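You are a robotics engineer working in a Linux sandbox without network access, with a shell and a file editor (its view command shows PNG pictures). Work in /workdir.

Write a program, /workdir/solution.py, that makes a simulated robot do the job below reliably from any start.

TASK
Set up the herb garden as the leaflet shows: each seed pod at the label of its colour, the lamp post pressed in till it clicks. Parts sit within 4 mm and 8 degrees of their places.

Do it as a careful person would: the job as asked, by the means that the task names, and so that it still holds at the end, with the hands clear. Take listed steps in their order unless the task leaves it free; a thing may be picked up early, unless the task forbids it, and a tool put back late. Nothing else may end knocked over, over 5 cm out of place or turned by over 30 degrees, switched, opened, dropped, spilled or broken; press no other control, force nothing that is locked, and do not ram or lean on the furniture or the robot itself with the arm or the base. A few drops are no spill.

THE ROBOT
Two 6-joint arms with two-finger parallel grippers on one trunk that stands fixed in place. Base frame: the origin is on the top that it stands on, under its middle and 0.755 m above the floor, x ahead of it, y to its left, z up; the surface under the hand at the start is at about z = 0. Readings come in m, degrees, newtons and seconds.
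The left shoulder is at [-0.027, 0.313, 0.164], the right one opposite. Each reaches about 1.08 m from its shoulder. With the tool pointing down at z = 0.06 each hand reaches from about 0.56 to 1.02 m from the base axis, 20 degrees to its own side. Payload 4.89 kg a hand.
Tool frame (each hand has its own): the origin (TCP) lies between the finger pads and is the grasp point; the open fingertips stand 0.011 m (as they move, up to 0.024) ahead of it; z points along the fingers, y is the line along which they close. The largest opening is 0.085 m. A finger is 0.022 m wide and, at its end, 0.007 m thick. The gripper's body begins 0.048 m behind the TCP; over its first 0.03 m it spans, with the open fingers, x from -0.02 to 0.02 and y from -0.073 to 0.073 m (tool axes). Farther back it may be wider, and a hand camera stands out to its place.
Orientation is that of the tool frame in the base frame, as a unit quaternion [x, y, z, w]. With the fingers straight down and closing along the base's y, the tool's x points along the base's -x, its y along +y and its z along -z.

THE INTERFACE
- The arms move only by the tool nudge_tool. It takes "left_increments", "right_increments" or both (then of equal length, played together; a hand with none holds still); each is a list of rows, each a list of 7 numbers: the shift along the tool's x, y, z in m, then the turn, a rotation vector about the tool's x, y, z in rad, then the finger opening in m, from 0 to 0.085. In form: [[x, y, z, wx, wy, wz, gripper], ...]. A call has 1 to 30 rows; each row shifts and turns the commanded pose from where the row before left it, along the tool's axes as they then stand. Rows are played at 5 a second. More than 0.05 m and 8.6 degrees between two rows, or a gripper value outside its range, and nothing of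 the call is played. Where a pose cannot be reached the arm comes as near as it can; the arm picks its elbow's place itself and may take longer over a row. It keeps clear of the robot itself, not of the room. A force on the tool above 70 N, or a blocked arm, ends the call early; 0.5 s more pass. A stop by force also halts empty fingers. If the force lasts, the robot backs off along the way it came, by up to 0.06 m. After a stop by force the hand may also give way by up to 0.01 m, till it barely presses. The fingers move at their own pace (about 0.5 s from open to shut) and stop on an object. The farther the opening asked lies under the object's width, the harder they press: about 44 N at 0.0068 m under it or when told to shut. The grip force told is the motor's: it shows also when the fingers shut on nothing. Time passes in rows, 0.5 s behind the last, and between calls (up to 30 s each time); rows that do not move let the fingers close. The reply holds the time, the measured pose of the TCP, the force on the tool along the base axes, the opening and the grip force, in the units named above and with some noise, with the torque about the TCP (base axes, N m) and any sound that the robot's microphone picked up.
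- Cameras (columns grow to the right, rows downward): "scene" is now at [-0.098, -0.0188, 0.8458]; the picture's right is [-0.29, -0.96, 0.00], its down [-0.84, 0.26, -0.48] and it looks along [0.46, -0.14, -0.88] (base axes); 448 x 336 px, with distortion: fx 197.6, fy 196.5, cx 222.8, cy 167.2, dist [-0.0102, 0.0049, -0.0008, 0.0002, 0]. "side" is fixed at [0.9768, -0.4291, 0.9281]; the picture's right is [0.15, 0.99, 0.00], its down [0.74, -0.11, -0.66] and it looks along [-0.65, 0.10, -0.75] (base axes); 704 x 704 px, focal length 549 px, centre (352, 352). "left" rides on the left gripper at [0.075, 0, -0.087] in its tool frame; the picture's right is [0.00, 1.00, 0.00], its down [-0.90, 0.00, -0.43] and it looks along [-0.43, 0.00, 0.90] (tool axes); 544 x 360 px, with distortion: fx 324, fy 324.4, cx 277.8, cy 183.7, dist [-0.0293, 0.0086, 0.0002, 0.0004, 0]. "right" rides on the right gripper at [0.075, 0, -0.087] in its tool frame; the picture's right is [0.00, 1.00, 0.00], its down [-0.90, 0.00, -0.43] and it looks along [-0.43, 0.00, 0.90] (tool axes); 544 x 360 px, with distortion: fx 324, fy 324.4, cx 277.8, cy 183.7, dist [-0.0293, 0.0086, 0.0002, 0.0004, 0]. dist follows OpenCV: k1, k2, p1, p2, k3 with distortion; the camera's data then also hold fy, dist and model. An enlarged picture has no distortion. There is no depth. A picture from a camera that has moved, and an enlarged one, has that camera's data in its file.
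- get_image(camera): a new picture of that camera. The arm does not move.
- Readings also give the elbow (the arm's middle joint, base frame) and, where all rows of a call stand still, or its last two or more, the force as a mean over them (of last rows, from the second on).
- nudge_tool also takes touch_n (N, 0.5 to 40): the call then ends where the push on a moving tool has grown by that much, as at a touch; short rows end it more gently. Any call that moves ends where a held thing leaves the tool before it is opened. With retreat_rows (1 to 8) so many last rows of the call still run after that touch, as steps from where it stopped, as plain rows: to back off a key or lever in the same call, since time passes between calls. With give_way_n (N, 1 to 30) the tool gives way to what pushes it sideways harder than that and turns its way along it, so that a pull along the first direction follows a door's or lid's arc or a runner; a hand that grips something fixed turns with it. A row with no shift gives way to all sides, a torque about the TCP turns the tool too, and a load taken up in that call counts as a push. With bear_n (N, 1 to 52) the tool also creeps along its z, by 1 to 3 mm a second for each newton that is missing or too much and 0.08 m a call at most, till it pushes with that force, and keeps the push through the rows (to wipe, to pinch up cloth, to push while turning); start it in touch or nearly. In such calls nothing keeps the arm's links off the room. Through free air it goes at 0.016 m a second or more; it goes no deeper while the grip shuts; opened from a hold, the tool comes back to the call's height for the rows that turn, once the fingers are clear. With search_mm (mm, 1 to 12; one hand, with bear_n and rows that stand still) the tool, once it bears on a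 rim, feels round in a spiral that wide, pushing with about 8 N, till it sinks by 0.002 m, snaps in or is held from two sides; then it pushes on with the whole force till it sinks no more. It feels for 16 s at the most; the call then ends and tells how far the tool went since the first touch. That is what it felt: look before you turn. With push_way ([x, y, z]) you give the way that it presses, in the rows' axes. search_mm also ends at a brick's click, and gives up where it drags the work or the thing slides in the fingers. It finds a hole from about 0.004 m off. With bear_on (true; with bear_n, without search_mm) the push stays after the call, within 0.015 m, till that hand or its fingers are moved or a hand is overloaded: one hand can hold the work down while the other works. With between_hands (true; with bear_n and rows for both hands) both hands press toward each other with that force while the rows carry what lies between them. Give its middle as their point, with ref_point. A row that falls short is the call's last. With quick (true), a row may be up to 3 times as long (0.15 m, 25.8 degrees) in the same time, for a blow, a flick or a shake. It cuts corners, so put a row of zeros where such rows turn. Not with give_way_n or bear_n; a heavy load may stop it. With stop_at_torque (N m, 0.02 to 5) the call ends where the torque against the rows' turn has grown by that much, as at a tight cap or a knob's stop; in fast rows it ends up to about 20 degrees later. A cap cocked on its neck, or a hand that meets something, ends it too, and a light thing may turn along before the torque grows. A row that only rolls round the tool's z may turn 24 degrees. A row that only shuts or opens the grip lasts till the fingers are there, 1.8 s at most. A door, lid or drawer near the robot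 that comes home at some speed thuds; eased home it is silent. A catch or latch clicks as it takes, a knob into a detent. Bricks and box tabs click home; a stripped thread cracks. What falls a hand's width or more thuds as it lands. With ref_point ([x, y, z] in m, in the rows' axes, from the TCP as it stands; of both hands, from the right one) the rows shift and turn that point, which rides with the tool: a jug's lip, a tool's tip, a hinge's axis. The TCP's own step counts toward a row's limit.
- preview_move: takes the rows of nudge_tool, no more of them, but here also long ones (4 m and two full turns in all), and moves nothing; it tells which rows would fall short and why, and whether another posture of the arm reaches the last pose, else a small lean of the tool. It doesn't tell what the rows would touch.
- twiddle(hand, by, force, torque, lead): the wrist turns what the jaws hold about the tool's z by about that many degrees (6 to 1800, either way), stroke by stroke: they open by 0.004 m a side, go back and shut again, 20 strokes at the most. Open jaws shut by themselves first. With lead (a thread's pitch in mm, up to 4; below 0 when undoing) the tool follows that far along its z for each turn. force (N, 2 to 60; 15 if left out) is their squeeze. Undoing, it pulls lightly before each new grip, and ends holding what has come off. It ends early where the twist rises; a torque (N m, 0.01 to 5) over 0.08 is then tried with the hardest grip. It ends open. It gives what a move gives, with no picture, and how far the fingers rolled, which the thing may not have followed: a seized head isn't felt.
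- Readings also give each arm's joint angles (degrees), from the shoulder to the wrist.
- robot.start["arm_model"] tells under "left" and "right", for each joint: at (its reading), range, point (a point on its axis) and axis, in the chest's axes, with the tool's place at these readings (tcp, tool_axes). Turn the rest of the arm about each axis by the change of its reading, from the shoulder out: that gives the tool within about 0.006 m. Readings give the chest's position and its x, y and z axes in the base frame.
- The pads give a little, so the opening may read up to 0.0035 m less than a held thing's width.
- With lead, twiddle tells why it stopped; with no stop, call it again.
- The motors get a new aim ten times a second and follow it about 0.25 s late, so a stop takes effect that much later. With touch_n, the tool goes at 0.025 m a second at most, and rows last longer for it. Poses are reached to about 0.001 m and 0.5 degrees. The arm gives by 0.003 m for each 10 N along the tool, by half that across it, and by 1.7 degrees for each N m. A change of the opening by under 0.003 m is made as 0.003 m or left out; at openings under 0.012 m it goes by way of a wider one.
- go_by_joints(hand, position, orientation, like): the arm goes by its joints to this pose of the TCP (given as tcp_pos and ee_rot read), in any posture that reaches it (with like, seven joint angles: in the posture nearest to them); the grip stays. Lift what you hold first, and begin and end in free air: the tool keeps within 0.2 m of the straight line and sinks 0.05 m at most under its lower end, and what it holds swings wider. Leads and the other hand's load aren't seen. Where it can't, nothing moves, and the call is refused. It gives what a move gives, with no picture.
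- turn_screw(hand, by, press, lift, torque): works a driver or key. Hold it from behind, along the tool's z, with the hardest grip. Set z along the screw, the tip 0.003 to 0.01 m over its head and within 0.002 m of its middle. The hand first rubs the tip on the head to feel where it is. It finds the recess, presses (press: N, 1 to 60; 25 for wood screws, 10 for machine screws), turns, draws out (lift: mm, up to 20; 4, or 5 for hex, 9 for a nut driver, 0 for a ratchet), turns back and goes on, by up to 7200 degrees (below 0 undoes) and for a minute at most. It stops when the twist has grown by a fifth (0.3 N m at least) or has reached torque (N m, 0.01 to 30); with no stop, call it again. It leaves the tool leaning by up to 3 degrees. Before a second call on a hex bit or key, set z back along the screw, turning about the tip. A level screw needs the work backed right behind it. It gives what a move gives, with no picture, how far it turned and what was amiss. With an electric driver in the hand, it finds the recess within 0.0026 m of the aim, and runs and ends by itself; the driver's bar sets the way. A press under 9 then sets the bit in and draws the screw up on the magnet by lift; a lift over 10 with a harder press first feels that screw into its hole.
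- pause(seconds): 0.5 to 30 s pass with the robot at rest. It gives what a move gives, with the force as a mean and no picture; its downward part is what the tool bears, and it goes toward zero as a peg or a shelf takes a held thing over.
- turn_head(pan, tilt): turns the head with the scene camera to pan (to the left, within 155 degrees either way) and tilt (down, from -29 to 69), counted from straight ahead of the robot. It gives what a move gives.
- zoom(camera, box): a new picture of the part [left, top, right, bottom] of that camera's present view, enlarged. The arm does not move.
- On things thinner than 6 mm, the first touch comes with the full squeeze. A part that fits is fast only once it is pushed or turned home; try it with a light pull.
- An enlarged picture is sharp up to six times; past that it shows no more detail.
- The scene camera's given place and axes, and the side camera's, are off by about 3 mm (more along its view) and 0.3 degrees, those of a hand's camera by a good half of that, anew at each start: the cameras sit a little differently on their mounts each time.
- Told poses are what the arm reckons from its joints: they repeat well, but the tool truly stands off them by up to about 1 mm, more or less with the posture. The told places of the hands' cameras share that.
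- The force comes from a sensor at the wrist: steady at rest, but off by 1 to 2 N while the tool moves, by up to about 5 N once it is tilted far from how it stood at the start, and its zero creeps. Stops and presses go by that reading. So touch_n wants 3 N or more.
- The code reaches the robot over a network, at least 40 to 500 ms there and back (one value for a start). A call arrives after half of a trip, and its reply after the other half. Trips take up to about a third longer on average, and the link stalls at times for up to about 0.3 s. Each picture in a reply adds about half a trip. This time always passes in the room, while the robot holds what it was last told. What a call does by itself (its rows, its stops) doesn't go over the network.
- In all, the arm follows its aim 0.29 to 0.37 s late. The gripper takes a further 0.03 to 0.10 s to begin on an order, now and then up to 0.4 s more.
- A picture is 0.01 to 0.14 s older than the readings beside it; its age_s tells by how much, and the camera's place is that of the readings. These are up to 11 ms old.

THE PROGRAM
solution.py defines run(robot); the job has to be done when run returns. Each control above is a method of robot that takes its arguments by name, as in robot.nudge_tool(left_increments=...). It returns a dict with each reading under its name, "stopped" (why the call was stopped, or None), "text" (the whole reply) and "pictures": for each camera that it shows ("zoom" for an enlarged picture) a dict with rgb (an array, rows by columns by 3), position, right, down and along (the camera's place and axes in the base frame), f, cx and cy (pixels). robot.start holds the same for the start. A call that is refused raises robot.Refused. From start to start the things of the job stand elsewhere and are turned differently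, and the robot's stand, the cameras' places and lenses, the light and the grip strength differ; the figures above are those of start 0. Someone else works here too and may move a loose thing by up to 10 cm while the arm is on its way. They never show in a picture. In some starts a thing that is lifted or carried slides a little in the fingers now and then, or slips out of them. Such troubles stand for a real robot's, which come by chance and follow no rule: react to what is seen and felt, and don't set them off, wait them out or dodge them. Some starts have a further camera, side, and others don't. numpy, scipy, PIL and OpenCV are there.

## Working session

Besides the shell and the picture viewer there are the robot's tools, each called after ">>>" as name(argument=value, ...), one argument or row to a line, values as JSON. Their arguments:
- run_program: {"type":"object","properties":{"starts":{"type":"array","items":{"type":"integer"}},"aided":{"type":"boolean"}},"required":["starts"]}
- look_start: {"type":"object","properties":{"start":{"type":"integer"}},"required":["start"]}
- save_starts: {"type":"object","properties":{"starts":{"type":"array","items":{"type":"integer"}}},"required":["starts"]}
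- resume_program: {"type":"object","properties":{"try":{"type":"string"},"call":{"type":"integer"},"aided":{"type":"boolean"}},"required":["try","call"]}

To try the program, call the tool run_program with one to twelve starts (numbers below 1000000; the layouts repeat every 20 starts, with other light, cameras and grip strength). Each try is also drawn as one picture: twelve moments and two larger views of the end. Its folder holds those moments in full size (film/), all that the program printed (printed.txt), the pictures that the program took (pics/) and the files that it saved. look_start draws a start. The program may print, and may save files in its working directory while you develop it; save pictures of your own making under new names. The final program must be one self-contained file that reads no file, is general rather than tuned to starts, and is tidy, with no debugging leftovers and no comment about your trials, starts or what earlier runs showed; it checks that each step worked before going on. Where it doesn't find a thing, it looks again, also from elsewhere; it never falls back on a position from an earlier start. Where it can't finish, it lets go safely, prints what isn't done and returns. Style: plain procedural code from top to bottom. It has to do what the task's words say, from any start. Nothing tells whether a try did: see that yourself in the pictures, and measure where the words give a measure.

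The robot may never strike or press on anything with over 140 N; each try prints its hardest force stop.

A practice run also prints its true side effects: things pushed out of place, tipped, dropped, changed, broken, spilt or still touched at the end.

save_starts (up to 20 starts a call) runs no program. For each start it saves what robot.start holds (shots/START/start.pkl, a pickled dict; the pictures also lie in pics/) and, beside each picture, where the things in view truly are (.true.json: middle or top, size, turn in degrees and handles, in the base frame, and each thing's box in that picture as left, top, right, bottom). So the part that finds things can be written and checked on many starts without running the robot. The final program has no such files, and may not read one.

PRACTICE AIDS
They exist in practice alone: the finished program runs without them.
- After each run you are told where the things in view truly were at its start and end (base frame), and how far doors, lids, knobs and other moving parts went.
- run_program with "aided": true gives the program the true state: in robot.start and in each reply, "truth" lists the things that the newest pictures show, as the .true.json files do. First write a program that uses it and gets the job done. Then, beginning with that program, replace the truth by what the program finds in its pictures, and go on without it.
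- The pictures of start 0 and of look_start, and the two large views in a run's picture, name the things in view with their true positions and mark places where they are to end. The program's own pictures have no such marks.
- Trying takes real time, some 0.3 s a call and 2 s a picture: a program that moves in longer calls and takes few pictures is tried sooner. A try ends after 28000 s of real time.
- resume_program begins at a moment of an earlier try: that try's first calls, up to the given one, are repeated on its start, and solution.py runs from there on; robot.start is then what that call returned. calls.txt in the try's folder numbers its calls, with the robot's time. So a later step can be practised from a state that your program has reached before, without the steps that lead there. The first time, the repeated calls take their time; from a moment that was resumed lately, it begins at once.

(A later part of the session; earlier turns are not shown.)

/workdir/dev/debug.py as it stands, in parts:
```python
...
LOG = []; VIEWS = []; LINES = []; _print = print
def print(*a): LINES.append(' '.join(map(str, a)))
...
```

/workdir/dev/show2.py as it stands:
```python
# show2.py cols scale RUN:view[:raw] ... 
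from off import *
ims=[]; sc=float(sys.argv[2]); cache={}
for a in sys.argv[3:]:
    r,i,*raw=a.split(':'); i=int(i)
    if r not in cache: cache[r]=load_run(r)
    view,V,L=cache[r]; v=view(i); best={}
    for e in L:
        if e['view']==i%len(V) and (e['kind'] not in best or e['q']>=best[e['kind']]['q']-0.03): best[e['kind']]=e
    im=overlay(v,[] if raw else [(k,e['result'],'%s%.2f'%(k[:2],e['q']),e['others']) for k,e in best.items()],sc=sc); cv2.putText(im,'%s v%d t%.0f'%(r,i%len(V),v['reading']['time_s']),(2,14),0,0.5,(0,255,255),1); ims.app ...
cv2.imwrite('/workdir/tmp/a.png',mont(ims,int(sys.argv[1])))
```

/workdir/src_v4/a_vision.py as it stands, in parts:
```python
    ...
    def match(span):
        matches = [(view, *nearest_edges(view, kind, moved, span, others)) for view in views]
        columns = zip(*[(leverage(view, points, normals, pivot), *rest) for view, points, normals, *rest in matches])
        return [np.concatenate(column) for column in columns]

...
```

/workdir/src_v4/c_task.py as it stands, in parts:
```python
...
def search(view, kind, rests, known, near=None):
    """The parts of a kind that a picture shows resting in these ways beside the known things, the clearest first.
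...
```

>>> run_program(
  starts=[0,1,3,6,9,10],
)

```text
start 0: the program ran to its end; ended at 886 s after 491 calls; force stops 0; side effects: none; picture: runs/021_start0/film.png
truly, at the start (base frame, m): herb garden tank middle [0.334, -0.156, 0.038], turned -88.0 degrees; water circulator middle [0.25, 0.067, 0.025], turned 0.0 degrees; planting deck middle [0.375, 0.231, 0.019], turned -180.0 degrees; water gauge middle [0.315, 0.067, 0.039], turned -90.0 degrees; net basket middle [0.247, -0.38, 0.03], turned -90.0 degrees; sprouting dome middle [0.247, -0.55, 0.024], turned -90.0 degrees; net basket middle [0.311, -0.38, 0.03], turned -90.0 degrees; sprouting dome middle [0.311, -0.55, 0.024], turned -90.0 degrees; net basket middle [0.375, -0.38, 0.03], turned -90.0 degrees; sprouting dome middle [0.375, -0.55, 0.024], turned -90.0 degrees; net basket middle [0.439, -0.38, 0.03], turned -90.0 degrees; sprouting dome middle [0.439, -0.55, 0.024], turned -90.0 degrees; net basket middle [0.503, -0.38, 0.03], turned -90.0 degrees; sprouting dome middle [0.503, -0.55, 0.024], turned -90.0 degrees; green seed pod middle [0.439, -0.465, 0.034], turned -90.0 degrees; yellow seed pod middle [0.247, -0.465, 0.034], turned -90.0 degrees
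truly, at the end (base frame, m): herb garden tank middle [0.334, -0.157, 0.038], turned -88.0 degrees; water circulator middle [0.307, -0.062, 0.027], turned -88.0 degrees; planting deck middle [0.322, -0.157, 0.082], turned -88.0 degrees; water gauge middle [0.311, -0.241, 0.064], turned -89.0 degrees; net basket middle [0.343, -0.268, 0.071], turned -105.0 degrees; sprouting dome middle [0.343, -0.267, 0.102], turned -127.0 degrees; net basket middle [0.342, -0.213, 0.071], turned -92.0 degrees; sprouting dome middle [0.342, -0.213, 0.102], turned -178.0 degrees; net basket middle [0.34, -0.158, 0.071], turned -105.0 degrees; sprouting dome middle [0.341, -0.158, 0.102], turned -161.0 degrees; net basket middle [0.339, -0.1, 0.071], turned -134.0 degrees; sprouting dome middle [0.339, -0.1, 0.102], turned -104.0 degrees; net basket middle [0.336, -0.044, 0.071], turned -89.0 degrees; sprouting dome middle [0.335, -0.044, 0.102], turned -138.0 degrees; green seed pod middle [0.336, -0.044, 0.079], turned -88.0 degrees; yellow seed pod middle [0.338, -0.1, 0.079], turned -96.0 degrees
The herb garden is set up. | cpu 61 views 111

start 1: the program ran to its end; ended at 976 s after 479 calls; force stops 0; side effects: none; picture: runs/021_start1/film.png
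truly, at the start (base frame, m): herb garden tank middle [0.287, -0.16, 0.038], turned 33.0 degrees; water circulator middle [0.25, 0.067, 0.025], turned 0.0 degrees; planting deck middle [0.375, 0.231, 0.019], turned -180.0 degrees; water gauge middle [0.315, 0.067, 0.039], turned -90.0 degrees; net basket middle [0.247, -0.38, 0.03], turned -90.0 degrees; sprouting dome middle [0.247, -0.55, 0.024], turned -90.0 degrees; net basket middle [0.311, -0.359, 0.03], turned -118.0 degrees; sprouting dome middle [0.311, -0.55, 0.024], turned -90.0 degrees; net basket middle [0.375, -0.38, 0.03], turned -90.0 degrees; sprouting dome middle [0.375, -0.55, 0.024], turned -90.0 degrees; net basket middle [0.439, -0.38, 0.03], turned -90.0 degrees; sprouting dome middle [0.439, -0.55, 0.024], turned -90.0 degrees; net basket middle [0.503, -0.38, 0.03], turned -90.0 degrees; sprouting dome middle [0.503, -0.55, 0.024], turned -90.0 degrees; green seed pod middle [0.439, -0.465, 0.034], turned -90.0 degrees; yellow seed pod middle [0.247, -0.465, 0.034], turned -90.0 degrees
truly, at the end (base frame, m): herb garden tank middle [0.287, -0.16, 0.038], turned 32.0 degrees; water circulator middle [0.22, -0.232, 0.027], turned -147.0 degrees; planting deck middle [0.293, -0.171, 0.082], turned 32.0 degrees; water gauge middle [0.371, -0.136, 0.064], turned -77.0 degrees; net basket middle [0.379, -0.096, 0.071], turned -78.0 degrees; sprouting dome middle [0.379, -0.095, 0.102], turned -73.0 degrees; net basket middle [0.331, -0.127, 0.071], turned -112.0 degrees; sprouting dome middle [0.331, -0.127, 0.102], turned -52.0 degrees; net basket middle [0.284, -0.155, 0.071], turned -88.0 degrees; sprouting dome middle [0.285, -0.156, 0.102], turned -57.0 degrees; net basket middle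 [0.236, -0.186, 0.071], turned -87.0 degrees; sprouting dome middle [0.236, -0.186, 0.102], turned -47.0 degrees; net basket middle [0.189, -0.216, 0.071], turned -87.0 degrees; sprouting dome middle [0.19, -0.216, 0.102], turned -80.0 degrees; green seed pod middle [0.189, -0.216, 0.079], turned -87.0 degrees; yellow seed pod middle [0.237, -0.186, 0.079], turned -87.0 degrees
The herb garden is set up. | cpu 58 views 107

start 3: the program ran to its end; ended at 901 s after 472 calls; force stops 0; side effects: none; picture: runs/021_start3/film.png
truly, at the start (base frame, m): herb garden tank middle [0.33, -0.142, 0.038], turned -88.0 degrees; water circulator middle [0.244, 0.079, 0.025], turned 3.0 degrees; planting deck middle [0.36, 0.25, 0.019], turned -177.0 degrees; water gauge middle [0.353, 0.059, 0.039], turned 104.0 degrees; net basket middle [0.247, -0.38, 0.03], turned -90.0 degrees; sprouting dome middle [0.247, -0.55, 0.024], turned -90.0 degrees; net basket middle [0.313, -0.411, 0.03], turned 73.0 degrees; sprouting dome middle [0.311, -0.55, 0.024], turned -90.0 degrees; net basket middle [0.375, -0.38, 0.03], turned -90.0 degrees; sprouting dome middle [0.375, -0.55, 0.024], turned -90.0 degrees; net basket middle [0.439, -0.38, 0.03], turned -90.0 degrees; sprouting dome middle [0.439, -0.55, 0.024], turned -90.0 degrees; net basket middle [0.503, -0.38, 0.03], turned -90.0 degrees; sprouting dome middle [0.503, -0.55, 0.024], turned -90.0 degrees; green seed pod middle [0.439, -0.465, 0.034], turned -90.0 degrees; yellow seed pod middle [0.247, -0.465, 0.034], turned -90.0 degrees
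truly, at the end (base frame, m): herb garden tank middle [0.33, -0.142, 0.038], turned -88.0 degrees; water circulator middle [0.304, -0.048, 0.027], turned -89.0 degrees; planting deck middle [0.317, -0.143, 0.082], turned -88.0 degrees; water gauge middle [0.307, -0.227, 0.064], turned 51.0 degrees; net basket middle [0.339, -0.254, 0.071], turned -105.0 degrees; sprouting dome middle [0.339, -0.254, 0.102], turned -164.0 degrees; net basket middle [0.338, -0.199, 0.071], turned 77.0 degrees; sprouting dome middle [0.336, -0.142, 0.102], turned -178.0 degrees; net basket middle [0.335, -0.142, 0.071], turned -105.0 degrees; sprouting dome middle [0.338, -0.2, 0.102], turned -104.0 degrees; net basket middle [0.334, -0.086, 0.071], turned -104.0 degrees; sprouting dome middle [0.334, -0.086, 0.102], turned -104.0 degrees; net basket middle [0.333, -0.03, 0.071], turned -89.0 degrees; sprouting dome middle [0.333, -0.03, 0.102], turned -133.0 degrees; green seed pod middle [0.333, -0.03, 0.079], turned -102.0 degrees; yellow seed pod middle [0.334, -0.086, 0.079], turned -87.0 degrees
The herb garden is set up. | cpu 65 views 107

start 6: the program ran to its end; ended at 847 s after 487 calls; force stops 0; side effects: none; picture: runs/021_start6/film.png
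truly, at the start (base frame, m): herb garden tank middle [0.362, -0.15, 0.038], turned 8.0 degrees; water circulator middle [0.25, 0.067, 0.025], turned 0.0 degrees; planting deck middle [0.375, 0.231, 0.019], turned -180.0 degrees; water gauge middle [0.318, 0.041, 0.039], turned 136.0 degrees; net basket middle [0.247, -0.38, 0.03], turned -90.0 degrees; sprouting dome middle [0.247, -0.55, 0.024], turned -90.0 degrees; net basket middle [0.311, -0.38, 0.03], turned -90.0 degrees; sprouting dome middle [0.311, -0.55, 0.024], turned -90.0 degrees; net basket middle [0.375, -0.38, 0.03], turned -90.0 degrees; sprouting dome middle [0.375, -0.55, 0.024], turned -90.0 degrees; net basket middle [0.439, -0.38, 0.03], turned -90.0 degrees; sprouting dome middle [0.439, -0.55, 0.024], turned -90.0 degrees; net basket middle [0.503, -0.38, 0.03], turned -90.0 degrees; sprouting dome middle [0.503, -0.55, 0.024], turned -90.0 degrees; green seed pod middle [0.439, -0.465, 0.034], turned -90.0 degrees; yellow seed pod middle [0.247, -0.465, 0.034], turned -90.0 degrees
truly, at the end (base frame, m): herb garden tank middle [0.362, -0.15, 0.038], turned 8.0 degrees; water circulator middle [0.271, -0.187, 0.027], turned 7.0 degrees; planting deck middle [0.364, -0.163, 0.082], turned 8.0 degrees; water gauge middle [0.449, -0.165, 0.064], turned 123.0 degrees; net basket middle [0.472, -0.13, 0.071], turned -94.0 degrees; sprouting dome middle [0.472, -0.129, 0.102], turned -82.0 degrees; net basket middle [0.417, -0.138, 0.071], turned -97.0 degrees; sprouting dome middle [0.418, -0.137, 0.102], turned -82.0 degrees; net basket middle [0.362, -0.146, 0.071], turned -98.0 degrees; sprouting dome middle [0.362, -0.146, 0.102], turned -60.0 degrees; net basket middle [0.306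, -0.153, 0.071], turned -97.0 degrees; sprouting dome middle [0.306, -0.153, 0.102], turned -52.0 degrees; net basket middle [0.251, -0.16, 0.071], turned -97.0 degrees; sprouting dome middle [0.251, -0.16, 0.102], turned -76.0 degrees; green seed pod middle [0.25, -0.16, 0.079], turned -98.0 degrees; yellow seed pod middle [0.306, -0.152, 0.079], turned -97.0 degrees
The herb garden is set up. | cpu 60 views 110

start 9: the program ran to its end; ended at 901 s after 470 calls; force stops 0; side effects: none; picture: runs/021_start9/film.png
truly, at the start (base frame, m): herb garden tank middle [0.354, -0.118, 0.038], turned -175.0 degrees; water circulator middle [0.25, 0.067, 0.025], turned 0.0 degrees; planting deck middle [0.375, 0.231, 0.019], turned -180.0 degrees; water gauge middle [0.352, 0.052, 0.039], turned 105.0 degrees; net basket middle [0.247, -0.38, 0.03], turned -90.0 degrees; sprouting dome middle [0.247, -0.55, 0.024], turned -90.0 degrees; net basket middle [0.346, -0.4, 0.03], turned -147.0 degrees; sprouting dome middle [0.311, -0.55, 0.024], turned -90.0 degrees; net basket middle [0.334, -0.311, 0.024], turned -127.0 degrees; sprouting dome middle [0.375, -0.55, 0.024], turned -90.0 degrees; net basket middle [0.439, -0.38, 0.03], turned -90.0 degrees; sprouting dome middle [0.439, -0.55, 0.024], turned -90.0 degrees; net basket middle [0.503, -0.38, 0.03], turned -90.0 degrees; sprouting dome middle [0.503, -0.55, 0.024], turned -90.0 degrees; green seed pod middle [0.439, -0.465, 0.034], turned -90.0 degrees; yellow seed pod middle [0.247, -0.465, 0.034], turned -90.0 degrees
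truly, at the end (base frame, m): herb garden tank middle [0.354, -0.118, 0.038], turned -175.0 degrees; water circulator middle [0.447, -0.086, 0.027], turned 6.0 degrees; planting deck middle [0.354, -0.106, 0.082], turned -175.0 degrees; water gauge middle [0.269, -0.1, 0.064], turned 113.0 degrees; net basket middle [0.244, -0.133, 0.071], turned -97.0 degrees; sprouting dome middle [0.245, -0.133, 0.102], turned -85.0 degrees; net basket middle [0.356, -0.124, 0.071], turned -137.0 degrees; sprouting dome middle [0.302, -0.129, 0.102], turned -85.0 degrees; net basket middle [0.301, -0.129, 0.071], turned -122.0 degrees; sprouting dome middle [0.356, -0.123, 0.102], turned -85.0 degrees; net basket middle [0.412, -0.119, 0.071], turned -85.0 degrees; sprouting dome middle [0.413, -0.119, 0.102], turned -86.0 degrees; net basket middle [0.468, -0.115, 0.071], turned -85.0 degrees; sprouting dome middle [0.468, -0.114, 0.102], turned -85.0 degrees; green seed pod middle [0.467, -0.114, 0.079], turned -85.0 degrees; yellow seed pod middle [0.412, -0.12, 0.079], turned -84.0 degrees
The herb garden is set up. | cpu 60 views 106

start 10: the program ran to its end; ended at 925 s after 530 calls; force stops 0; side effects: none; picture: runs/021_start10/film.png
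truly, at the start (base frame, m): herb garden tank middle [0.305, -0.148, 0.038], turned -153.0 degrees; water circulator middle [0.25, 0.067, 0.025], turned 0.0 degrees; planting deck middle [0.375, 0.231, 0.019], turned -180.0 degrees; water gauge middle [0.315, 0.067, 0.039], turned -90.0 degrees; net basket middle [0.247, -0.38, 0.03], turned -90.0 degrees; sprouting dome middle [0.247, -0.55, 0.024], turned -90.0 degrees; net basket middle [0.311, -0.38, 0.03], turned -90.0 degrees; sprouting dome middle [0.311, -0.55, 0.024], turned -90.0 degrees; net basket middle [0.375, -0.38, 0.03], turned -90.0 degrees; sprouting dome middle [0.375, -0.55, 0.024], turned -90.0 degrees; net basket middle [0.439, -0.38, 0.03], turned -90.0 degrees; sprouting dome middle [0.439, -0.55, 0.024], turned -90.0 degrees; net basket middle [0.503, -0.38, 0.03], turned -90.0 degrees; sprouting dome middle [0.503, -0.55, 0.024], turned -90.0 degrees; green seed pod middle [0.439, -0.465, 0.034], turned -90.0 degrees; yellow seed pod middle [0.247, -0.465, 0.034], turned -90.0 degrees
truly, at the end (base frame, m): herb garden tank middle [0.305, -0.148, 0.038], turned -153.0 degrees; water circulator middle [0.379, -0.083, 0.027], turned 26.0 degrees; planting deck middle [0.3, -0.137, 0.082], turned -153.0 degrees; water gauge middle [0.219, -0.164, 0.064], turned -78.0 degrees; net basket middle [0.209, -0.203, 0.071], turned -50.0 degrees; sprouting dome middle [0.209, -0.203, 0.102], turned -78.0 degrees; net basket middle [0.257, -0.178, 0.071], turned -92.0 degrees; sprouting dome middle [0.258, -0.179, 0.102], turned -62.0 degrees; net basket middle [0.308, -0.152, 0.071], turned -93.0 degrees; sprouting dome middle [0.308, -0.152, 0.102], turned -63.0 degrees; net basket middle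 [0.358, -0.126, 0.071], turned -91.0 degrees; sprouting dome middle [0.358, -0.126, 0.102], turned 21.0 degrees; net basket middle [0.408, -0.101, 0.071], turned -92.0 degrees; sprouting dome middle [0.408, -0.101, 0.102], turned -93.0 degrees; green seed pod middle [0.408, -0.101, 0.079], turned -93.0 degrees; yellow seed pod middle [0.357, -0.126, 0.079], turned -93.0 degrees
Not done: lamp | cpu 98 views 123
```

```bash
cd /workdir; cp -r src src_v4
sed -n '/^post/,$p' runs/021_start0/log.txt | cut -c1-190; echo ------; sed -n '/^post/,$p' runs/021_start10/log.txt | cut -c1-190 | head -70
```

```text
post
  . seen lam(376,87)1.00 pos(501,66)0.60 (v95 t774)
  . plan post at [500.63  66.32   5.05] cost -12.7 depth 15.0 tilts 0.07 0.0 turns 109.95 139.47 refused 0 (v95 t774)
  . hover post [500.66  67.6    3.72] moved [ 1.27  0.08 -1.33 -0.03  0.04  5.29] 0.7 (v96 t780)
  . grip 12.2 43.7 [ 0.89 -0.55  0.09  0.06  0.05  0.25] [0.5, -0.3, 1.4] (v96 t787)
  . way [64. 89.] (v96 t787)
  . in hand [-0.43  0.23  0.04  0.06 -0.06  0.04] 0.3 (v97 t792)
  . sight socket [-0.22 -0.35  0.    0.    0.   -0.69] 0.96 (v97 t792)
  . in hand [ 0.23 -0.36 -0.03 -0.01 -0.2  -0.05] 0.27 (v98 t794)
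  . sight socket [-0.09  0.11  0.01  0.    0.    0.66] 0.98 (v98 t794)
  CP overpost t=793.6
  .   at 36 [ 0.31  0.39 36.56  0.26  0.09 -0.18] [0.1, 0.5, 0.1] (v98 t799)
  .   at 4 [-0.19  0.4   3.66  0.26  0.09 -0.18] [0.7, 0.1, 0.0] (v98 t801)
    [left t=803] [ 396.2 -155.2  190.8] [-0.7, -0.1, 1.4] stopped in row 4 (left hand): TOUCH
  .   at -3 [ 0.01  0.6   1.36  0.26  0.09 -0.18] [-0.7, -0.1, 1.4] (v98 t803)
  . check [-0.35  0.3  -0.05  0.02  0.01 -1.11] 0.76 (v99 t808)
    [left t=812] [ 396.3 -154.8  235.6] [0.8, 0.2, 1.8] stopped in row 8 (left hand): TOUCH
  .   press 8 [-0.05 -0.12  1.27] [0.6, 0.3, 9.2] (v99 t814)
  .   press 12 [ 0.75 -0.52  1.17] [0.3, 0.9, 13.4] (v99 t815)
  .   press 16 [0.65 0.28 1.07] [0.9, 0.6, 15.6] (v99 t817)
    [left t=818] [ 396.6 -154.5  234.1] [-1.0, 2.6, 20.1] heard: snap
  .   press 20 [ 0.65  0.28 -0.13] [-1.0, 2.6, 20.1] (v99 t818)
  CP post t=820.3
lamp
  . sight deck [-0.54  0.05 -0.02  0.    0.01  0.07] 0.84 (v100 t824)
  . check [0.3  0.3  0.02 0.01 0.02 0.02] 0.8 (v101 t824)
  . check [ 0.07  0.36  0.03  0.01 -0.    0.  ] 0.77 (v102 t824)
  . check [ 0.14 -0.05 -0.01  0.01  0.    0.  ] 0.74 (v103 t824)
  . check [-0.16  0.34 -0.    0.01  0.01  0.01] 0.72 (v104 t824)
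  . check [-0.09  0.79  0.06  0.01 -0.03  0.  ] 0.77 (v105 t824)
  . seen lam(376,87)0.98 (v106 t830)
  . plan lamp at [375.89  87.24   5.35] cost -8.53 depth 14.31 tilts 10.01 9.98 turns 113.22 -128.19 refused 0 (v106 t830)
  . hover lamp [375.55  86.91   5.95] moved [ 0.34  0.33  0.6  -0.01  0.03  0.04] 0.83 (v107 t836)
  . grip 22.8 44.1 [-0.35  0.74 -0.21  0.13  0.06  0.02] [0.4, -0.3, 1.2] (v107 t841)
  . way [ 71.  96. 121. 196. 221. 246.] (v107 t841)
  . in hand [-0.78 -0.46 -0.08 -0.07  0.21  0.14] 0.19 SLID [-0.01 -0.49 -0.54 -0.22  1.5   0.05] 0.24 (v108 t856)
  . sight post [-0.15  0.48 -0.   -0.04 -0.01 -0.2 ] 0.65 (v108 t856)
  . in hand [ 0.24 -0.11  0.12 -0.03 -0.12 -0.04] 0.25 (v109 t858)
  . sight post [ 0.05 -0.12 -0.01 -0.01  0.01  0.57] 0.66 (v109 t858)
  CP overlamp t=858.0
    [left t=865] [ 387.8 -154.2  242.8] [0.2, 0.0, 0.8] stopped in row 4 (left hand): TOUCH
  .   at 18 [-0.47 -0.89 23.25 -0.11 -0.17 -0.2 ] [0.2, 0.0, 0.8] (v109 t865)
    [left t=871] [ 388.5 -154.7  220.9] [1.0, -0.1, 2.1] the left tool went since the first touch: [0.0007, -0.0004, -0.0219] | stopped in row 8 (left hand): it sank and bears again, or is h
  .   felt [-0.18 -0.62  1.25 -0.92  0.16  0.06] [1.0, -0.1, 2.1] (v109 t871)
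    [left t=872] [ 388.6 -154.7  220.9] [0.8, 0.2, 1.1] stopped in row 4 (left hand): TOUCH
  .   at -3 [-0.18 -0.52  1.25 -0.92  0.16  0.06] [0.8, 0.2, 1.1] (v109 t872)
  . check [ 0.29 -0.19 -0.04  0.02 -0.    0.98] 0.64 (v110 t877)
  CP lamp t=876.9
The herb garden is set up.
------
post
  . seen lam(375,88)0.99 pos(501,67)0.69 (v102 t783)
  . plan post at [500.54  66.72   4.99] cost -12.27 depth 15.0 tilts 0.08 0.0 turns 110.07 82.2 refused 0 (v102 t783)
  . hover post [499.01  67.04   4.9 ] moved [ 0.19  1.55 -0.09  0.05  0.03  5.45] 0.75 (v103 t789)
  . grip 12.0 38.9 [-0.37 -0.4  -0.02  0.14 -0.04 -0.17] [-0.4, -0.6, 1.6] (v103 t795)
  . way [ 53. 103. 128. 103.] (v103 t795)
  . in hand [ 0.49 -0.04  0.16  0.03 -0.12  0.01] 0.3 (v104 t803)
  . sight socket [ 0.91  0.52  0.   -0.    0.   -0.06] 0.99 (v104 t803)
  . in hand [ 0.18  0.27 -0.04  0.11 -0.33  0.05] 0.28 (v105 t805)
  . sight socket [-0.14 -0.09  0.01  0.    0.   -0.03] 0.95 (v105 t805)
  CP overpost t=804.9
  .   at 36 [-0.47 -0.17 36.75  0.12  0.04  0.16] [0.3, -0.1, 0.7] (v105 t810)
  .   at 4 [-1.47  0.36  3.76  0.14  0.15  0.16] [-0.3, -0.1, 1.1] (v105 t812)
    [left t=814] [ 332.5 -202.8  191. ] [0.1, -0.4, 1.1] stopped in row 5 (left hand): TOUCH
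  .   at -3 [-1.34  0.41  1.36  0.14  0.15  0.16] [0.1, -0.4, 1.1] (v105 t814)
  . check [ 0.35  0.02  0.05 -0.05  0.01  0.19] 0.87 (v106 t818)
    [left t=822] [ 332.6 -202.8  235. ] [0.3, -0.5, 2.0] stopped in row 8 (left hand): TOUCH
  .   press 8 [ 0.27 -0.66  0.67] [0.1, -0.4, 7.6] (v106 t824)
  .   press 12 [ 0.67 -1.06  0.47] [0.3, -0.4, 11.5] (v106 t825)
  .   press 16 [ 0.57 -0.56  0.37] [0.1, -0.3, 16.9] (v106 t826)
  .   press 20 [ 0.87 -0.76  0.37] [-0.3, -0.5, 18.8] (v106 t828)
  .   press 24 [ 0.77 -1.16  0.27] [-0.8, -0.4, 22.7] (v106 t830)
    [left t=831] [ 332.9 -203.   233.7] [-1.2, 2.9, 28.6] heard: snap
  .   press 28 [ 0.47 -0.66 -0.53] [-1.2, 2.9, 28.6] (v106 t831)
  CP post t=832.8
lamp
  . sight deck [ 0.24 -0.39 -0.02  0.01  0.   -0.22] 0.95 (v107 t837)
  . check [-0.39 -0.27  0.09  0.    0.02  0.  ] 0.8 (v108 t837)
  . check [ 0.21 -0.15  0.    0.01 -0.02 -0.  ] 0.72 (v109 t837)
  . check [-0.23  0.37 -0.05  0.05 -0.01 -0.05] 0.87 (v110 t837)
  . check [ 0.02  0.29  0.02  0.   -0.01 -0.  ] 0.79 (v111 t837)
  . check [ 0.44  0.6   0.01  0.01 -0.03  0.  ] 0.86 (v112 t837)
  . seen lam(374,87)0.98 (v113 t842)
  . plan lamp at [374.2   87.48   5.6 ] cost -5.07 depth 16.0 tilts 0.01 0.05 turns -61.12 -7.93 refused 0 (v113 t842)
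  . hover lamp [374.24  88.     7.1 ] moved [-0.05 -0.52  1.5  -0.   -0.01  0.  ] 0.97 (v114 t851)
  . grip 22.8 38.5 [ 0.29 -0.39  0.27 -0.02 -0.17  0.13] [-0.2, 0.0, 1.1] (v114 t857)
  . way [ 71.  96. 121. 146. 221. 246.] (v114 t857)
  . in hand [-0.35 -0.01 -0.02 -0.   -0.07  0.05] 0.29 (v115 t867)
  . sight post [ 0.  0.  0. -0. -0.  0.] 0.0 (v115 t867)
  . in hand [ 0.15 -0.09 -0.13 -0.01 -0.06  0.03] 0.19 (v116 t868)
  . sight post [ 0.  0.  0. -0. -0.  0.] 0.0 (v116 t868)
  . way [246. 221. 196. 146. 121.  96.  71.] (v116 t868)
  . in hand [ 0.44 -0.11 -0.42  0.    0.14  0.19] 0.31 (v117 t879)
    [left t=885] [374.2  93.1  35.9] [0.1, -0.4, 0.8] stopped in row 9 (left hand): TOUCH
Stopped: the deck was not found.
Not done: lamp
```

View /workdir/runs/021_start0/film.png

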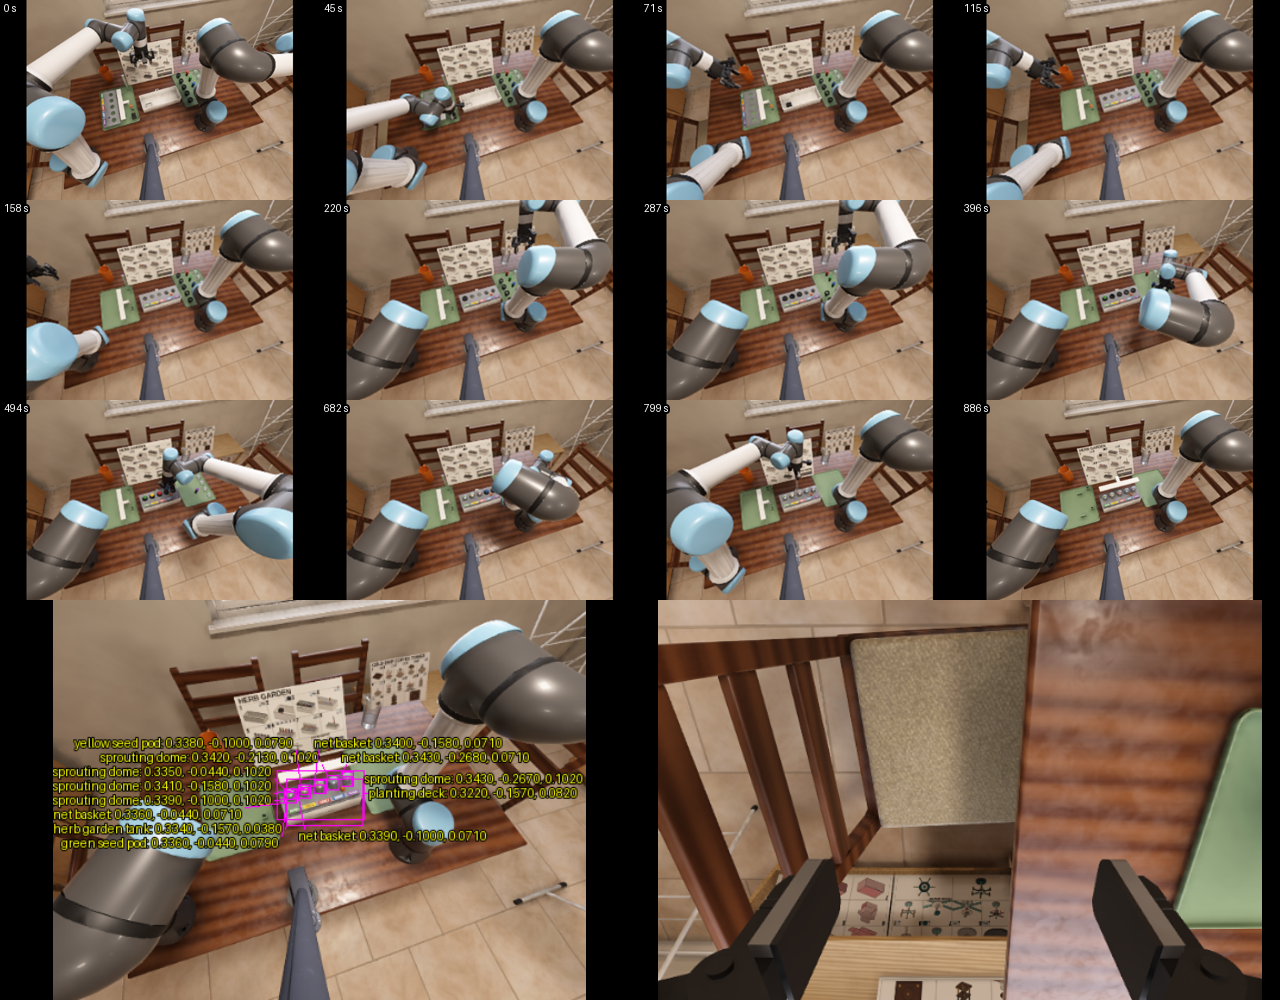

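```bash
cd /workdir; cat > dev/digest.py <<'E'
# digest.py RUNPREFIX : irregular lines and ranges of the qualities
import sys,re,glob,collections
stats=collections.defaultdict(list)
for d in sorted(glob.glob('/workdir/runs/%s*'%sys.argv[1]),key=lambda d:int(d.split('start')[-1])):
    try: L=open(d+'/log.txt').read().split('\n')
    except FileNotFoundError: print(d,'NO LOG'); continue
    step=''; ev=collections.defaultdict(list); n=collections.Counter()
    for l in L:
        if re.match(r'[a-z]',l): step=l; kind=l.split()[0]
        m=re.match(r'  \. (sight \w+|check|hover \w+|in hand).* ([\d.]+) \(v(\d+)',l)
        if m:
            key=kind+':'+m[1]; q=float(m[2]); stats[key].append(q)
            if m[1]!='in hand' and q<0.56: ev[step].append('%s %.2f v%s'%(m[1],q,m[3]))
        v=re.search(r'\(v(\d+)',l); v='v'+v[1] if v else ''
        if 'SLID' in l: ev[step].append('SLID'+re.sub(r'\s+',' ',re.search(r'SLID (\[.*?\])',l)[1])+v)
        if 'slipped' in l: ev[step].append('FELL')
        if 'SABOTAGE' in l: ev[step].append('SAB')
        if '. fallen' in l: ev[step].append('fallen?'+v)
        if '. examine' in l: ev[step].append('exam(%s)'%' '.join(l.split(']')[1].split()[1:6:2]+l.split(']')[1].split()[4:6])+v)
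        if '. no plan' in l: ev[step].append('noplan')
        if '. plan' in l:
            t=re.search(r'tilts (\S+) (\S+)',l)
            if max(float(t[1]),float(t[2]))>31: ev[step].append('tilts %.0f/%.0f'%(float(t[1]),float(t[2])))
            r=int(re.search(r'refused (\d+)',l)[1])
            if r>3: ev[step].append('refused%d'%r)
        if 'felt' in l: ev[step].append('felt')
        if re.search(r'heard: (?!snap$)',l): ev[step].append(re.search(r'heard: [a-z, ]+',l)[0])
        if 'heard: snap' in l: ev[step].append('snap%s'%re.search(r', ([-\d.]+)\] ',l)[1])
        if 'stopped' in l and not re.search('TOUCH|left the tool|it sank',l): ev[step].append('STOP '+l.split('stopped')[1][:60])
        if '. way' in l:
            n[step]+=1
            if n[step]>1: ev[step].append('again')
    print(d.split('/')[-1],L[-2][:80],'|',L[-3][:60] if 'Stopped' in L[-3] else '')
    for s,e in ev.items(): print('    ',s+':',' '.join(e)[:int(sys.argv[2]) if len(sys.argv)>2 else 300])
print(' | '.join('%s %.2f-%.2f'%(k,min(v),max(v)) for k,v in stats.items()))
E
python3 dev/digest.py 021; cd dev; python3 show2.py 3 0.9 021_start0:108 021_start0:109 021_start0:110 021_start10:115 021_start10:118:raw 021_start0:107
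```

```text
021_start0 The herb garden is set up. | 
     pod 2: SLID[-0.34 0.18 0.54 -0.03 1. -0.01]v50
     pod 3: FELL again
     dome 1: sight basket 0.45 v68 sight basket 0.46 v69
     dome 2: FELL again sight basket 0.43 v75
     dome 3: sight basket 0.50 v80
     dome 4: sight basket 0.53 v85
     dome 5: FELL again sight basket 0.51 v92 sight basket 0.52 v93
     post: snap20.1
     lamp: SLID[-0.01 -0.49 -0.54 -0.22 1.5 0.05]v108 felt
021_start1 The herb garden is set up. | 
     circulator: felt
     deck: SLID[ 0.99 1.11 8.88 -0.15 -0.04 -0.07]v12 sight tank 0.54 v12
     pod 2: SLID[-1.07 -0. 1.61 -0.02 1.27 -0. ]v50
     dome 1: FELL again sight basket 0.49 v68 sight basket 0.48 v69
     dome 2: sight basket 0.53 v73
     dome 3: sight basket 0.53 v78
     dome 4: sight basket 0.45 v83
     dome 5: SLID[-2.93 -0.09 -2.05 -0.35 -8.44 -0.04]v88
     post: snap23.7
     lamp: SLID[ 0.71 0.99 -0.17 0.16 1.48 0.12]v104 sight post 0.50 v104 sight post 0.55 v105 felt
021_start3 The herb garden is set up. | 
     deck: FELL again
     gauge: SLID[ 0.63 -0.22 -1.31 -1.01 -1.23 0.02]v18
     dome 1: sight basket 0.41 v68 sight basket 0.45 v69
     dome 2: sight basket 0.45 v73 sight basket 0.52 v74
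     dome 3: sight basket 0.43 v78
     dome 4: sight basket 0.45 v83 sight basket 0.54 v84
     dome 5: sight basket 0.44 v88 sight basket 0.54 v89
     post: SLID[ 0.66 -0.36 -2.59 0.05 -1.04 -0.05]v93 snap18.4
     lamp: SLID[ 1.23 -0.96 -0.01 -0.13 1.7 -0.17]v104
021_start6 The herb garden is set up. | 
     circulator: SLID[-0.59 0.35 -0.41 -0.02 1.4 -1.7 ]v7
     deck: sight tank 0.54 v12
     pod 2: SLID[ 0.56 -0.14 -1.64 0.02 0.81 0. ]v51
     dome 1: sight basket 0.41 v67 sight basket 0.53 v68
     dome 2: FELL again sight basket 0.50 v74
     dome 3: sight basket 0.45 v79 sight basket 0.51 v80
     dome 4: sight basket 0.47 v84 sight basket 0.48 v85
     dome 5: sight basket 0.42 v89 sight basket 0.50 v90
     post: SLID[-2.02 0.84 1.85 0.16 -0.07 0.01]v94 again snap16.0
     lamp: SLID[ 0.44 0.98 -0.22 0.18 1.73 0.12]v107 sight post 0.55 v107
021_start9 The herb garden is set up. | 
     dome 1: sight basket 0.47 v67
     dome 2: sight basket 0.46 v72
     dome 3: sight basket 0.46 v77 sight basket 0.54 v78
     dome 4: sight basket 0.53 v82
     dome 5: sight basket 0.46 v87
     post: snap23.2
     lamp: felt
021_start10 Not done: lamp | Stopped: the deck was not found.
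     basket 2: hover basket 0.00 v28
     basket 5: SLID[-0.46 0.04 -2.21 0.04 0.02 0.01]v43
     pod 2: SLID[-0.93 -0.28 2.03 0.11 1.57 0.02]v52
     dome 1: sight basket 0.45 v68 sight basket 0.47 v69
     dome 2: FELL fallen?v73 exam(179.35 2.44 True 0.72 True)v74 exam(178.97 -3.57 True 0.59 True)v75 noplan noplan noplan tilts 50/40 again fallen?v78 exam(91.47 3.44 True 0.0 True)v79 exam(63.97 -6.09 True 0.27 True)v80 exam(87.81 -0.21 True 0.61 True)v81 exam(89.49 7.69 True 0.63 True)v82 noplan tilts 69/20 a
     dome 3: sight basket 0.55 v89
     dome 4: sight basket 0.50 v94
     dome 5: sight basket 0.47 v99 sight basket 0.50 v100
     post: snap28.6
     lamp: sight post 0.00 v115 sight post 0.00 v116 again
circulator:hover circulator 0.95-0.97 | circulator:in hand 0.31-0.45 | circulator:sight pen 0.63-0.84 | circulator:check 0.70-0.87 | deck:hover deck 0.79-0.97 | deck:in hand 0.26-0.30 | deck:sight tank 0.54-0.71 | deck:check 0.83-0.92 | gauge:hover gauge 0.63-0.87 | gauge:in hand 0.61-0.82 | gauge:sight deck 0.77-0.93 | gauge:check 0.78-0.95 | basket:hover basket 0.00-0.89 | basket:in hand 0.46-0.65 | basket:sight deck 0.76-0.95 | basket:check 0.76-0.91 | pod:sight deck 0.78-1.00 | pod:hover pod 0.91-1.00 | pod:in hand 0.57-0.83 | pod:check 0.69-0.94 | dome:hover dome 0.56-0.88 | dome:in hand 0.47-1.09 | dome:sight basket 0.41-0.65 | dome:check 0.77-0.92 | post:hover post 0.70-0.79 | post:in hand 0.22-0.37 | post:sight socket 0.93-0.99 | post:check 0.76-0.92 | lamp:sight deck 0.84-0.96 | lamp:check 0.56-0.88 | lamp:hover lamp 0.80-0.97 | lamp:in hand 0.19-0.31 | lamp:sight post 0.00-0.74
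```

View /workdir/tmp/a.png

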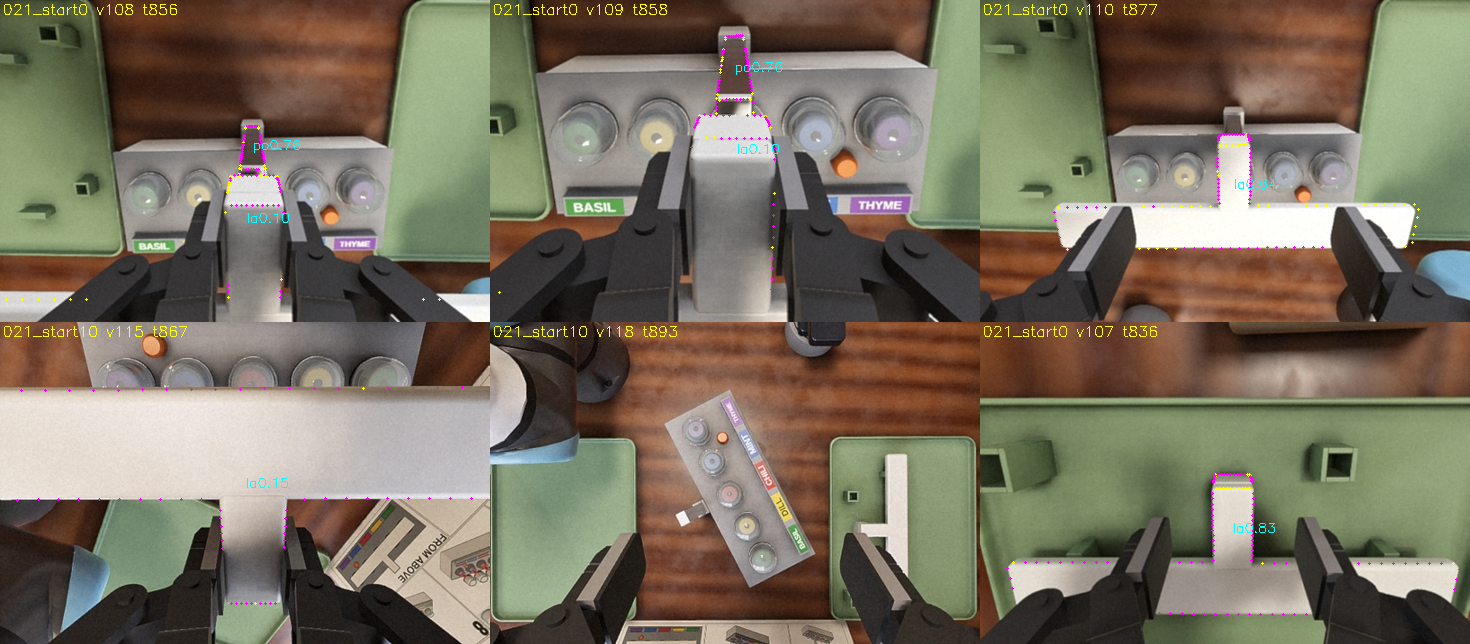

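```bash
cd /workdir; sed -n '/^dome 2/,/^dome 3/p' runs/021_start10/log.txt | cut -c1-200; echo; sed -n '/^basket 2/,/^basket 3/p' runs/021_start10/log.txt | cut -c1-150 | head -6; echo; sed -n '/^post/,/check/p' runs/021_start6/log.txt | cut -c1-200 | tail -n +6;  sed -n '/^deck/,/check/p' runs/021_start3/log.txt | cut -c1-200 | head -12; cd dev; python3 show2.py 3 0.9 021_start10:73:raw 021_start10:75 021_start10:78:raw 021_start10:82 021_start10:85 021_start10:28:raw
```

```text
dome 2
  . seen dom(247,-549)0.67 dom(312,-550)0.56 dom(376,-550)0.51 dom(439,-550)0.46 (v71 t542)
  . plan dome at [ 439.5  -549.61    5.74] cost -10.47 depth 10.0 tilts 0.01 0.04 turns 38.4 1.36 refused 0 (v71 t542)
  . hover dome [ 438.97 -549.75    6.37] moved [-0.52 -0.14  0.64  0.01  0.    0.  ] 0.77 (v72 t546)
  . grip 42.0 22.2 [-0.05 -0.54  0.03  0.15  0.01  0.  ] [0.6, 0.5, -0.1] (v72 t552)
  . way [ 49.  99. 124.] (v72 t552)
    [right t=554] [ 466.6 -409.4   74.2] [0.2, -0.1, -0.4] stopped in row 11 (right hand): the held thing left the tool; the commanded pose is now the measured one
  it slipped out
  . seen dom(247,-549)0.62 dom(312,-549)0.58 (v73 t558)
  . fallen (464,-470,21)177/0.64 (202,-238,24)91/0.61 (375,-554,22)177/0.61 (568,-326,24)99/0.57 (220,-264,66)91/0.52 (335,-204,24)90/0.51 (230,-275,103)91/0.50 (310,-219,66)84/0.49 (v73 t558)
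  . examine dome [ 460.71 -470.95   20.44] tilt 179.35 low 2.44 0.72 True (v74 t567)
  . examine dome [ 460.2  -470.81   14.43] tilt 178.97 low -3.57 0.59 True (v75 t571)
  . no plan 0 31 0 (v75 t571)
  . no plan 0 92 0 (v75 t571)
  . no plan 0 92 0 (v75 t571)
  . plan dome at [ 459.88 -470.84   32.43] cost -2.39 depth 7 tilts 49.83 40.0 turns 83.48 138.63 refused 0 (v75 t571)
  . hover dome [ 459.8  -470.15   31.07] moved [ 0.36 -0.59  1.36  0.   -0.01  0.01] 0.56 (v76 t579)
  . grip 42.0 22.6 [ 0.87  0.45 -1.12 -0.23  0.29 -0.02] [1.5, -1.4, 4.3] (v76 t584)
  . way [101.] (v76 t584)
  . in hand [-0.25  0.24 -0.06  0.   -0.09  0.03] 0.47 (v77 t589)
    [right t=594] [ 503.  -565.7   39.5] [0.2, 0.0, -0.9] stopped in row 9 (right hand): TOUCH
  . seen dom(247,-549)0.67 dom(312,-549)0.61 dom(376,-549)0.54 (v78 t603)
  . fallen (201,-238,24)91/0.61 (575,-353,24)81/0.59 (507,-560,23)90/0.55 (219,-263,66)91/0.53 (337,-223,66)89/0.52 (228,-273,103)91/0.50 (507,-556,24)89/0.47 (v78 t603)
  . examine dome [ 201.32 -238.05   24.18] tilt 91.47 low 3.44 0.0 True (v79 t614)
  . examine dome [ 570.06 -355.7    21.15] tilt 63.97 low -6.09 0.27 True (v80 t618)
  . examine dome [ 505.48 -560.78   21.67] tilt 87.81 low -0.21 0.61 True (v81 t620)
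  . examine dome [ 505.23 -560.54   29.39] tilt 89.49 low 7.69 0.63 True (v82 t624)
  . no plan 0 31 0 (v82 t624)
  . plan dome at [ 505.03 -542.54   29.23] cost 2.81 depth 6.64 tilts 69.49 20.03 turns -36.18 -35.99 refused 0 (v82 t624)
  . hover dome [ 505.06 -542.99   26.61] moved [ 2.51  0.75  0.43 -0.13 -0.02  0.  ] 0.88 (v83 t634)
  . grip 41.5 18.6 [-0.07  0.46 -0.09 -0.09  0.11  0.12] [1.1, -0.5, -1.9] (v83 t639)
  . way [ 72.  97. 122. 147.] (v83 t639)
  . in hand [ 0.94  0.    0.2  -0.01  0.03  0.01] 0.57 (v84 t651)
  . sight basket 2 [-0.11  0.04  0.02  0.    0.   -0.  ] 0.65 (v84 t651)
  . in hand [-0.28 -0.27 -0.01 -0.18  0.03  0.26] 0.8 (v85 t652)
  . sight basket 2 [-0.01  0.37  0.02  0.01 -0.01 -0.  ] 0.62 (v85 t652)
  .   at 19 [ 0.32  0.13 19.22 -0.03  0.04 -0.11] [0.8, 0.6, -0.8] (v85 t655)
  .   at 4 [ 0.51  0.5   3.82 -0.03  0.04 -0.11] [1.0, 0.4, -1.0] (v85 t657)
    [right t=659] [ 353.2 -125.1  112. ] [0.8, 0.8, -0.2] stopped in row 7 (right hand): TOUCH
  .   at -3 [ 0.32  0.12 -0.38 -0.03  0.04 -0.11] [0.8, 0.8, -0.2] (v85 t659)
  . check [-0.22  0.14  0.05  0.01  0.    0.  ] 0.77 (v86 t664)
  CP dome 2 t=663.6
dome 3

basket 2
  . seen bas(439,-379)0.85 bas(375,-380)0.77 bas(247,-380)0.60 bas(311,-380)0.58 pod(376,-465)0.87 pod(504,-464)0.86 pod(439,-464)0.76 pod(247,-465)0.
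  . plan basket at [ 439.2  -379.4     5.96] cost -8.99 depth 13.5 tilts 0.0 0.03 turns 14.48 -28.65 refused 0 (v27 t206)
  . hover basket [ 439.2  -379.4     5.96] moved [ 0.  0.  0. -0. -0. -0.] 0.0 (v28 t211)
  . seen bas(497,-415)0.87 bas(375,-379)0.80 bas(311,-380)0.64 pod(504,-464)0.87 pod(376,-464)0.86 pod(439,-464)0.82 pod(247,-465)0.66 pod(312,-464)0.
  . plan basket at [ 496.91 -414.63    5.68] cost -8.49 depth 13.5 tilts 0.0 0.03 turns 77.17 31.35 refused 0 (v29 t214)

  . way [64. 89.] (v93 t752)
  . in hand [ 0.01  0.44  0.04 -0.17  0.06  0.03] 0.26 SLID [-2.02  0.84  1.85  0.16 -0.07  0.01] 0.34 (v94 t756)
  . sight socket [ 0.11  1.04  0.   -0.    0.   -0.31] 0.96 (v94 t756)
  . in hand [ 0.79 -0.19  0.    0.07  0.07  0.03] 0.28 (v95 t758)
  . sight socket [-0.26 -0.02  0.01 -0.   -0.   -0.31] 0.96 (v95 t758)
  CP overpost t=758.0
  .   at 36 [-0.53 -0.56 38.1  -0.13  0.03 -0.17] [-0.3, 0.5, 4.0] (v95 t763)
    [left t=764] [351.9 -89.7 228.9] [0.4, 0.1, -0.1] stopped in row 2 (left hand): TOUCH
  .   at 4 [-0.19 -0.58 37.6  -0.14 -0.09 -0.17] [0.4, 0.1, -0.1] (v95 t764)
  . way [89.] (v95 t764)
  . in hand [-0.73  0.2  -0.13 -0.    0.07 -0.03] 0.37 (v96 t766)
  . sight socket [ 0.29  0.09  0.   -0.    0.   -0.05] 0.95 (v96 t766)
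  . in hand [ 0.63  0.   -0.02 -0.1  -0.03 -0.04] 0.29 (v97 t767)
  . sight socket [-0.    0.02  0.01 -0.   -0.    0.63] 0.97 (v97 t767)
  CP overpost t=767.3
  .   at 36 [ 0.61  0.29 36.03  0.09  0.07  0.25] [-0.4, 0.5, 0.3] (v97 t772)
  .   at 4 [ 0.06 -0.18  4.23 -0.02  0.07  0.25] [0.4, -0.4, -0.4] (v97 t774)
    [left t=776] [352.7 -89.4 190.9] [0.1, -0.1, 0.5] stopped in row 6 (left hand): TOUCH
  .   at -3 [-0.01  0.04 -0.27 -0.02  0.07  0.25] [0.1, -0.1, 0.5] (v97 t776)
  . check [ 0.44 -0.45 -0.09 -0.    0.01  0.  ] 0.88 (v98 t781)
deck
  . seen dec(360,249)0.98 lam(368,106)1.00 pos(495,92)0.67 gau(353,59)0.55 (v10 t74)
  . plan deck at [359.77 249.39   6.55] cost -11.34 depth 7.0 tilts 0.03 0.0 turns 1.29 148.02 refused 0 (v10 t74)
  . hover deck [360.25 249.08   6.72] moved [-0.46  0.33  0.17  0.    0.02  0.17] 0.93 (v11 t86)
  . grip 18.0 35.0 [-0.34  0.69 -0.12 -0.18  0.02  0.15] [0.5, -1.0, -0.5] (v11 t91)
  . way [59. 59. 84. 84.] (v11 t91)
    [left t=94] [326.4 259.9  96. ] [1.4, 0.9, -0.4] stopped in row 7 (left hand): the held thing left the tool; the commanded pose is now the measured one
  it slipped out
  . seen dec(356,253)0.99 lam(368,106)1.00 pos(495,92)0.65 gau(353,59)0.57 (v12 t98)
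  . plan deck at [356.26 253.15   7.96] cost -11.35 depth 7.0 tilts 0.02 0.0 turns 1.48 148.02 refused 0 (v12 t98)
  . hover deck [356.33 252.57   8.  ] moved [-0.03  0.59  0.04 -0.06  0.01  0.07] 0.79 (v13 t110)
    [left t=114] [353.3 298.2  43.4] [-0.4, 0.3, 1.4] stopped in row 6 (left hand): TOUCH
```

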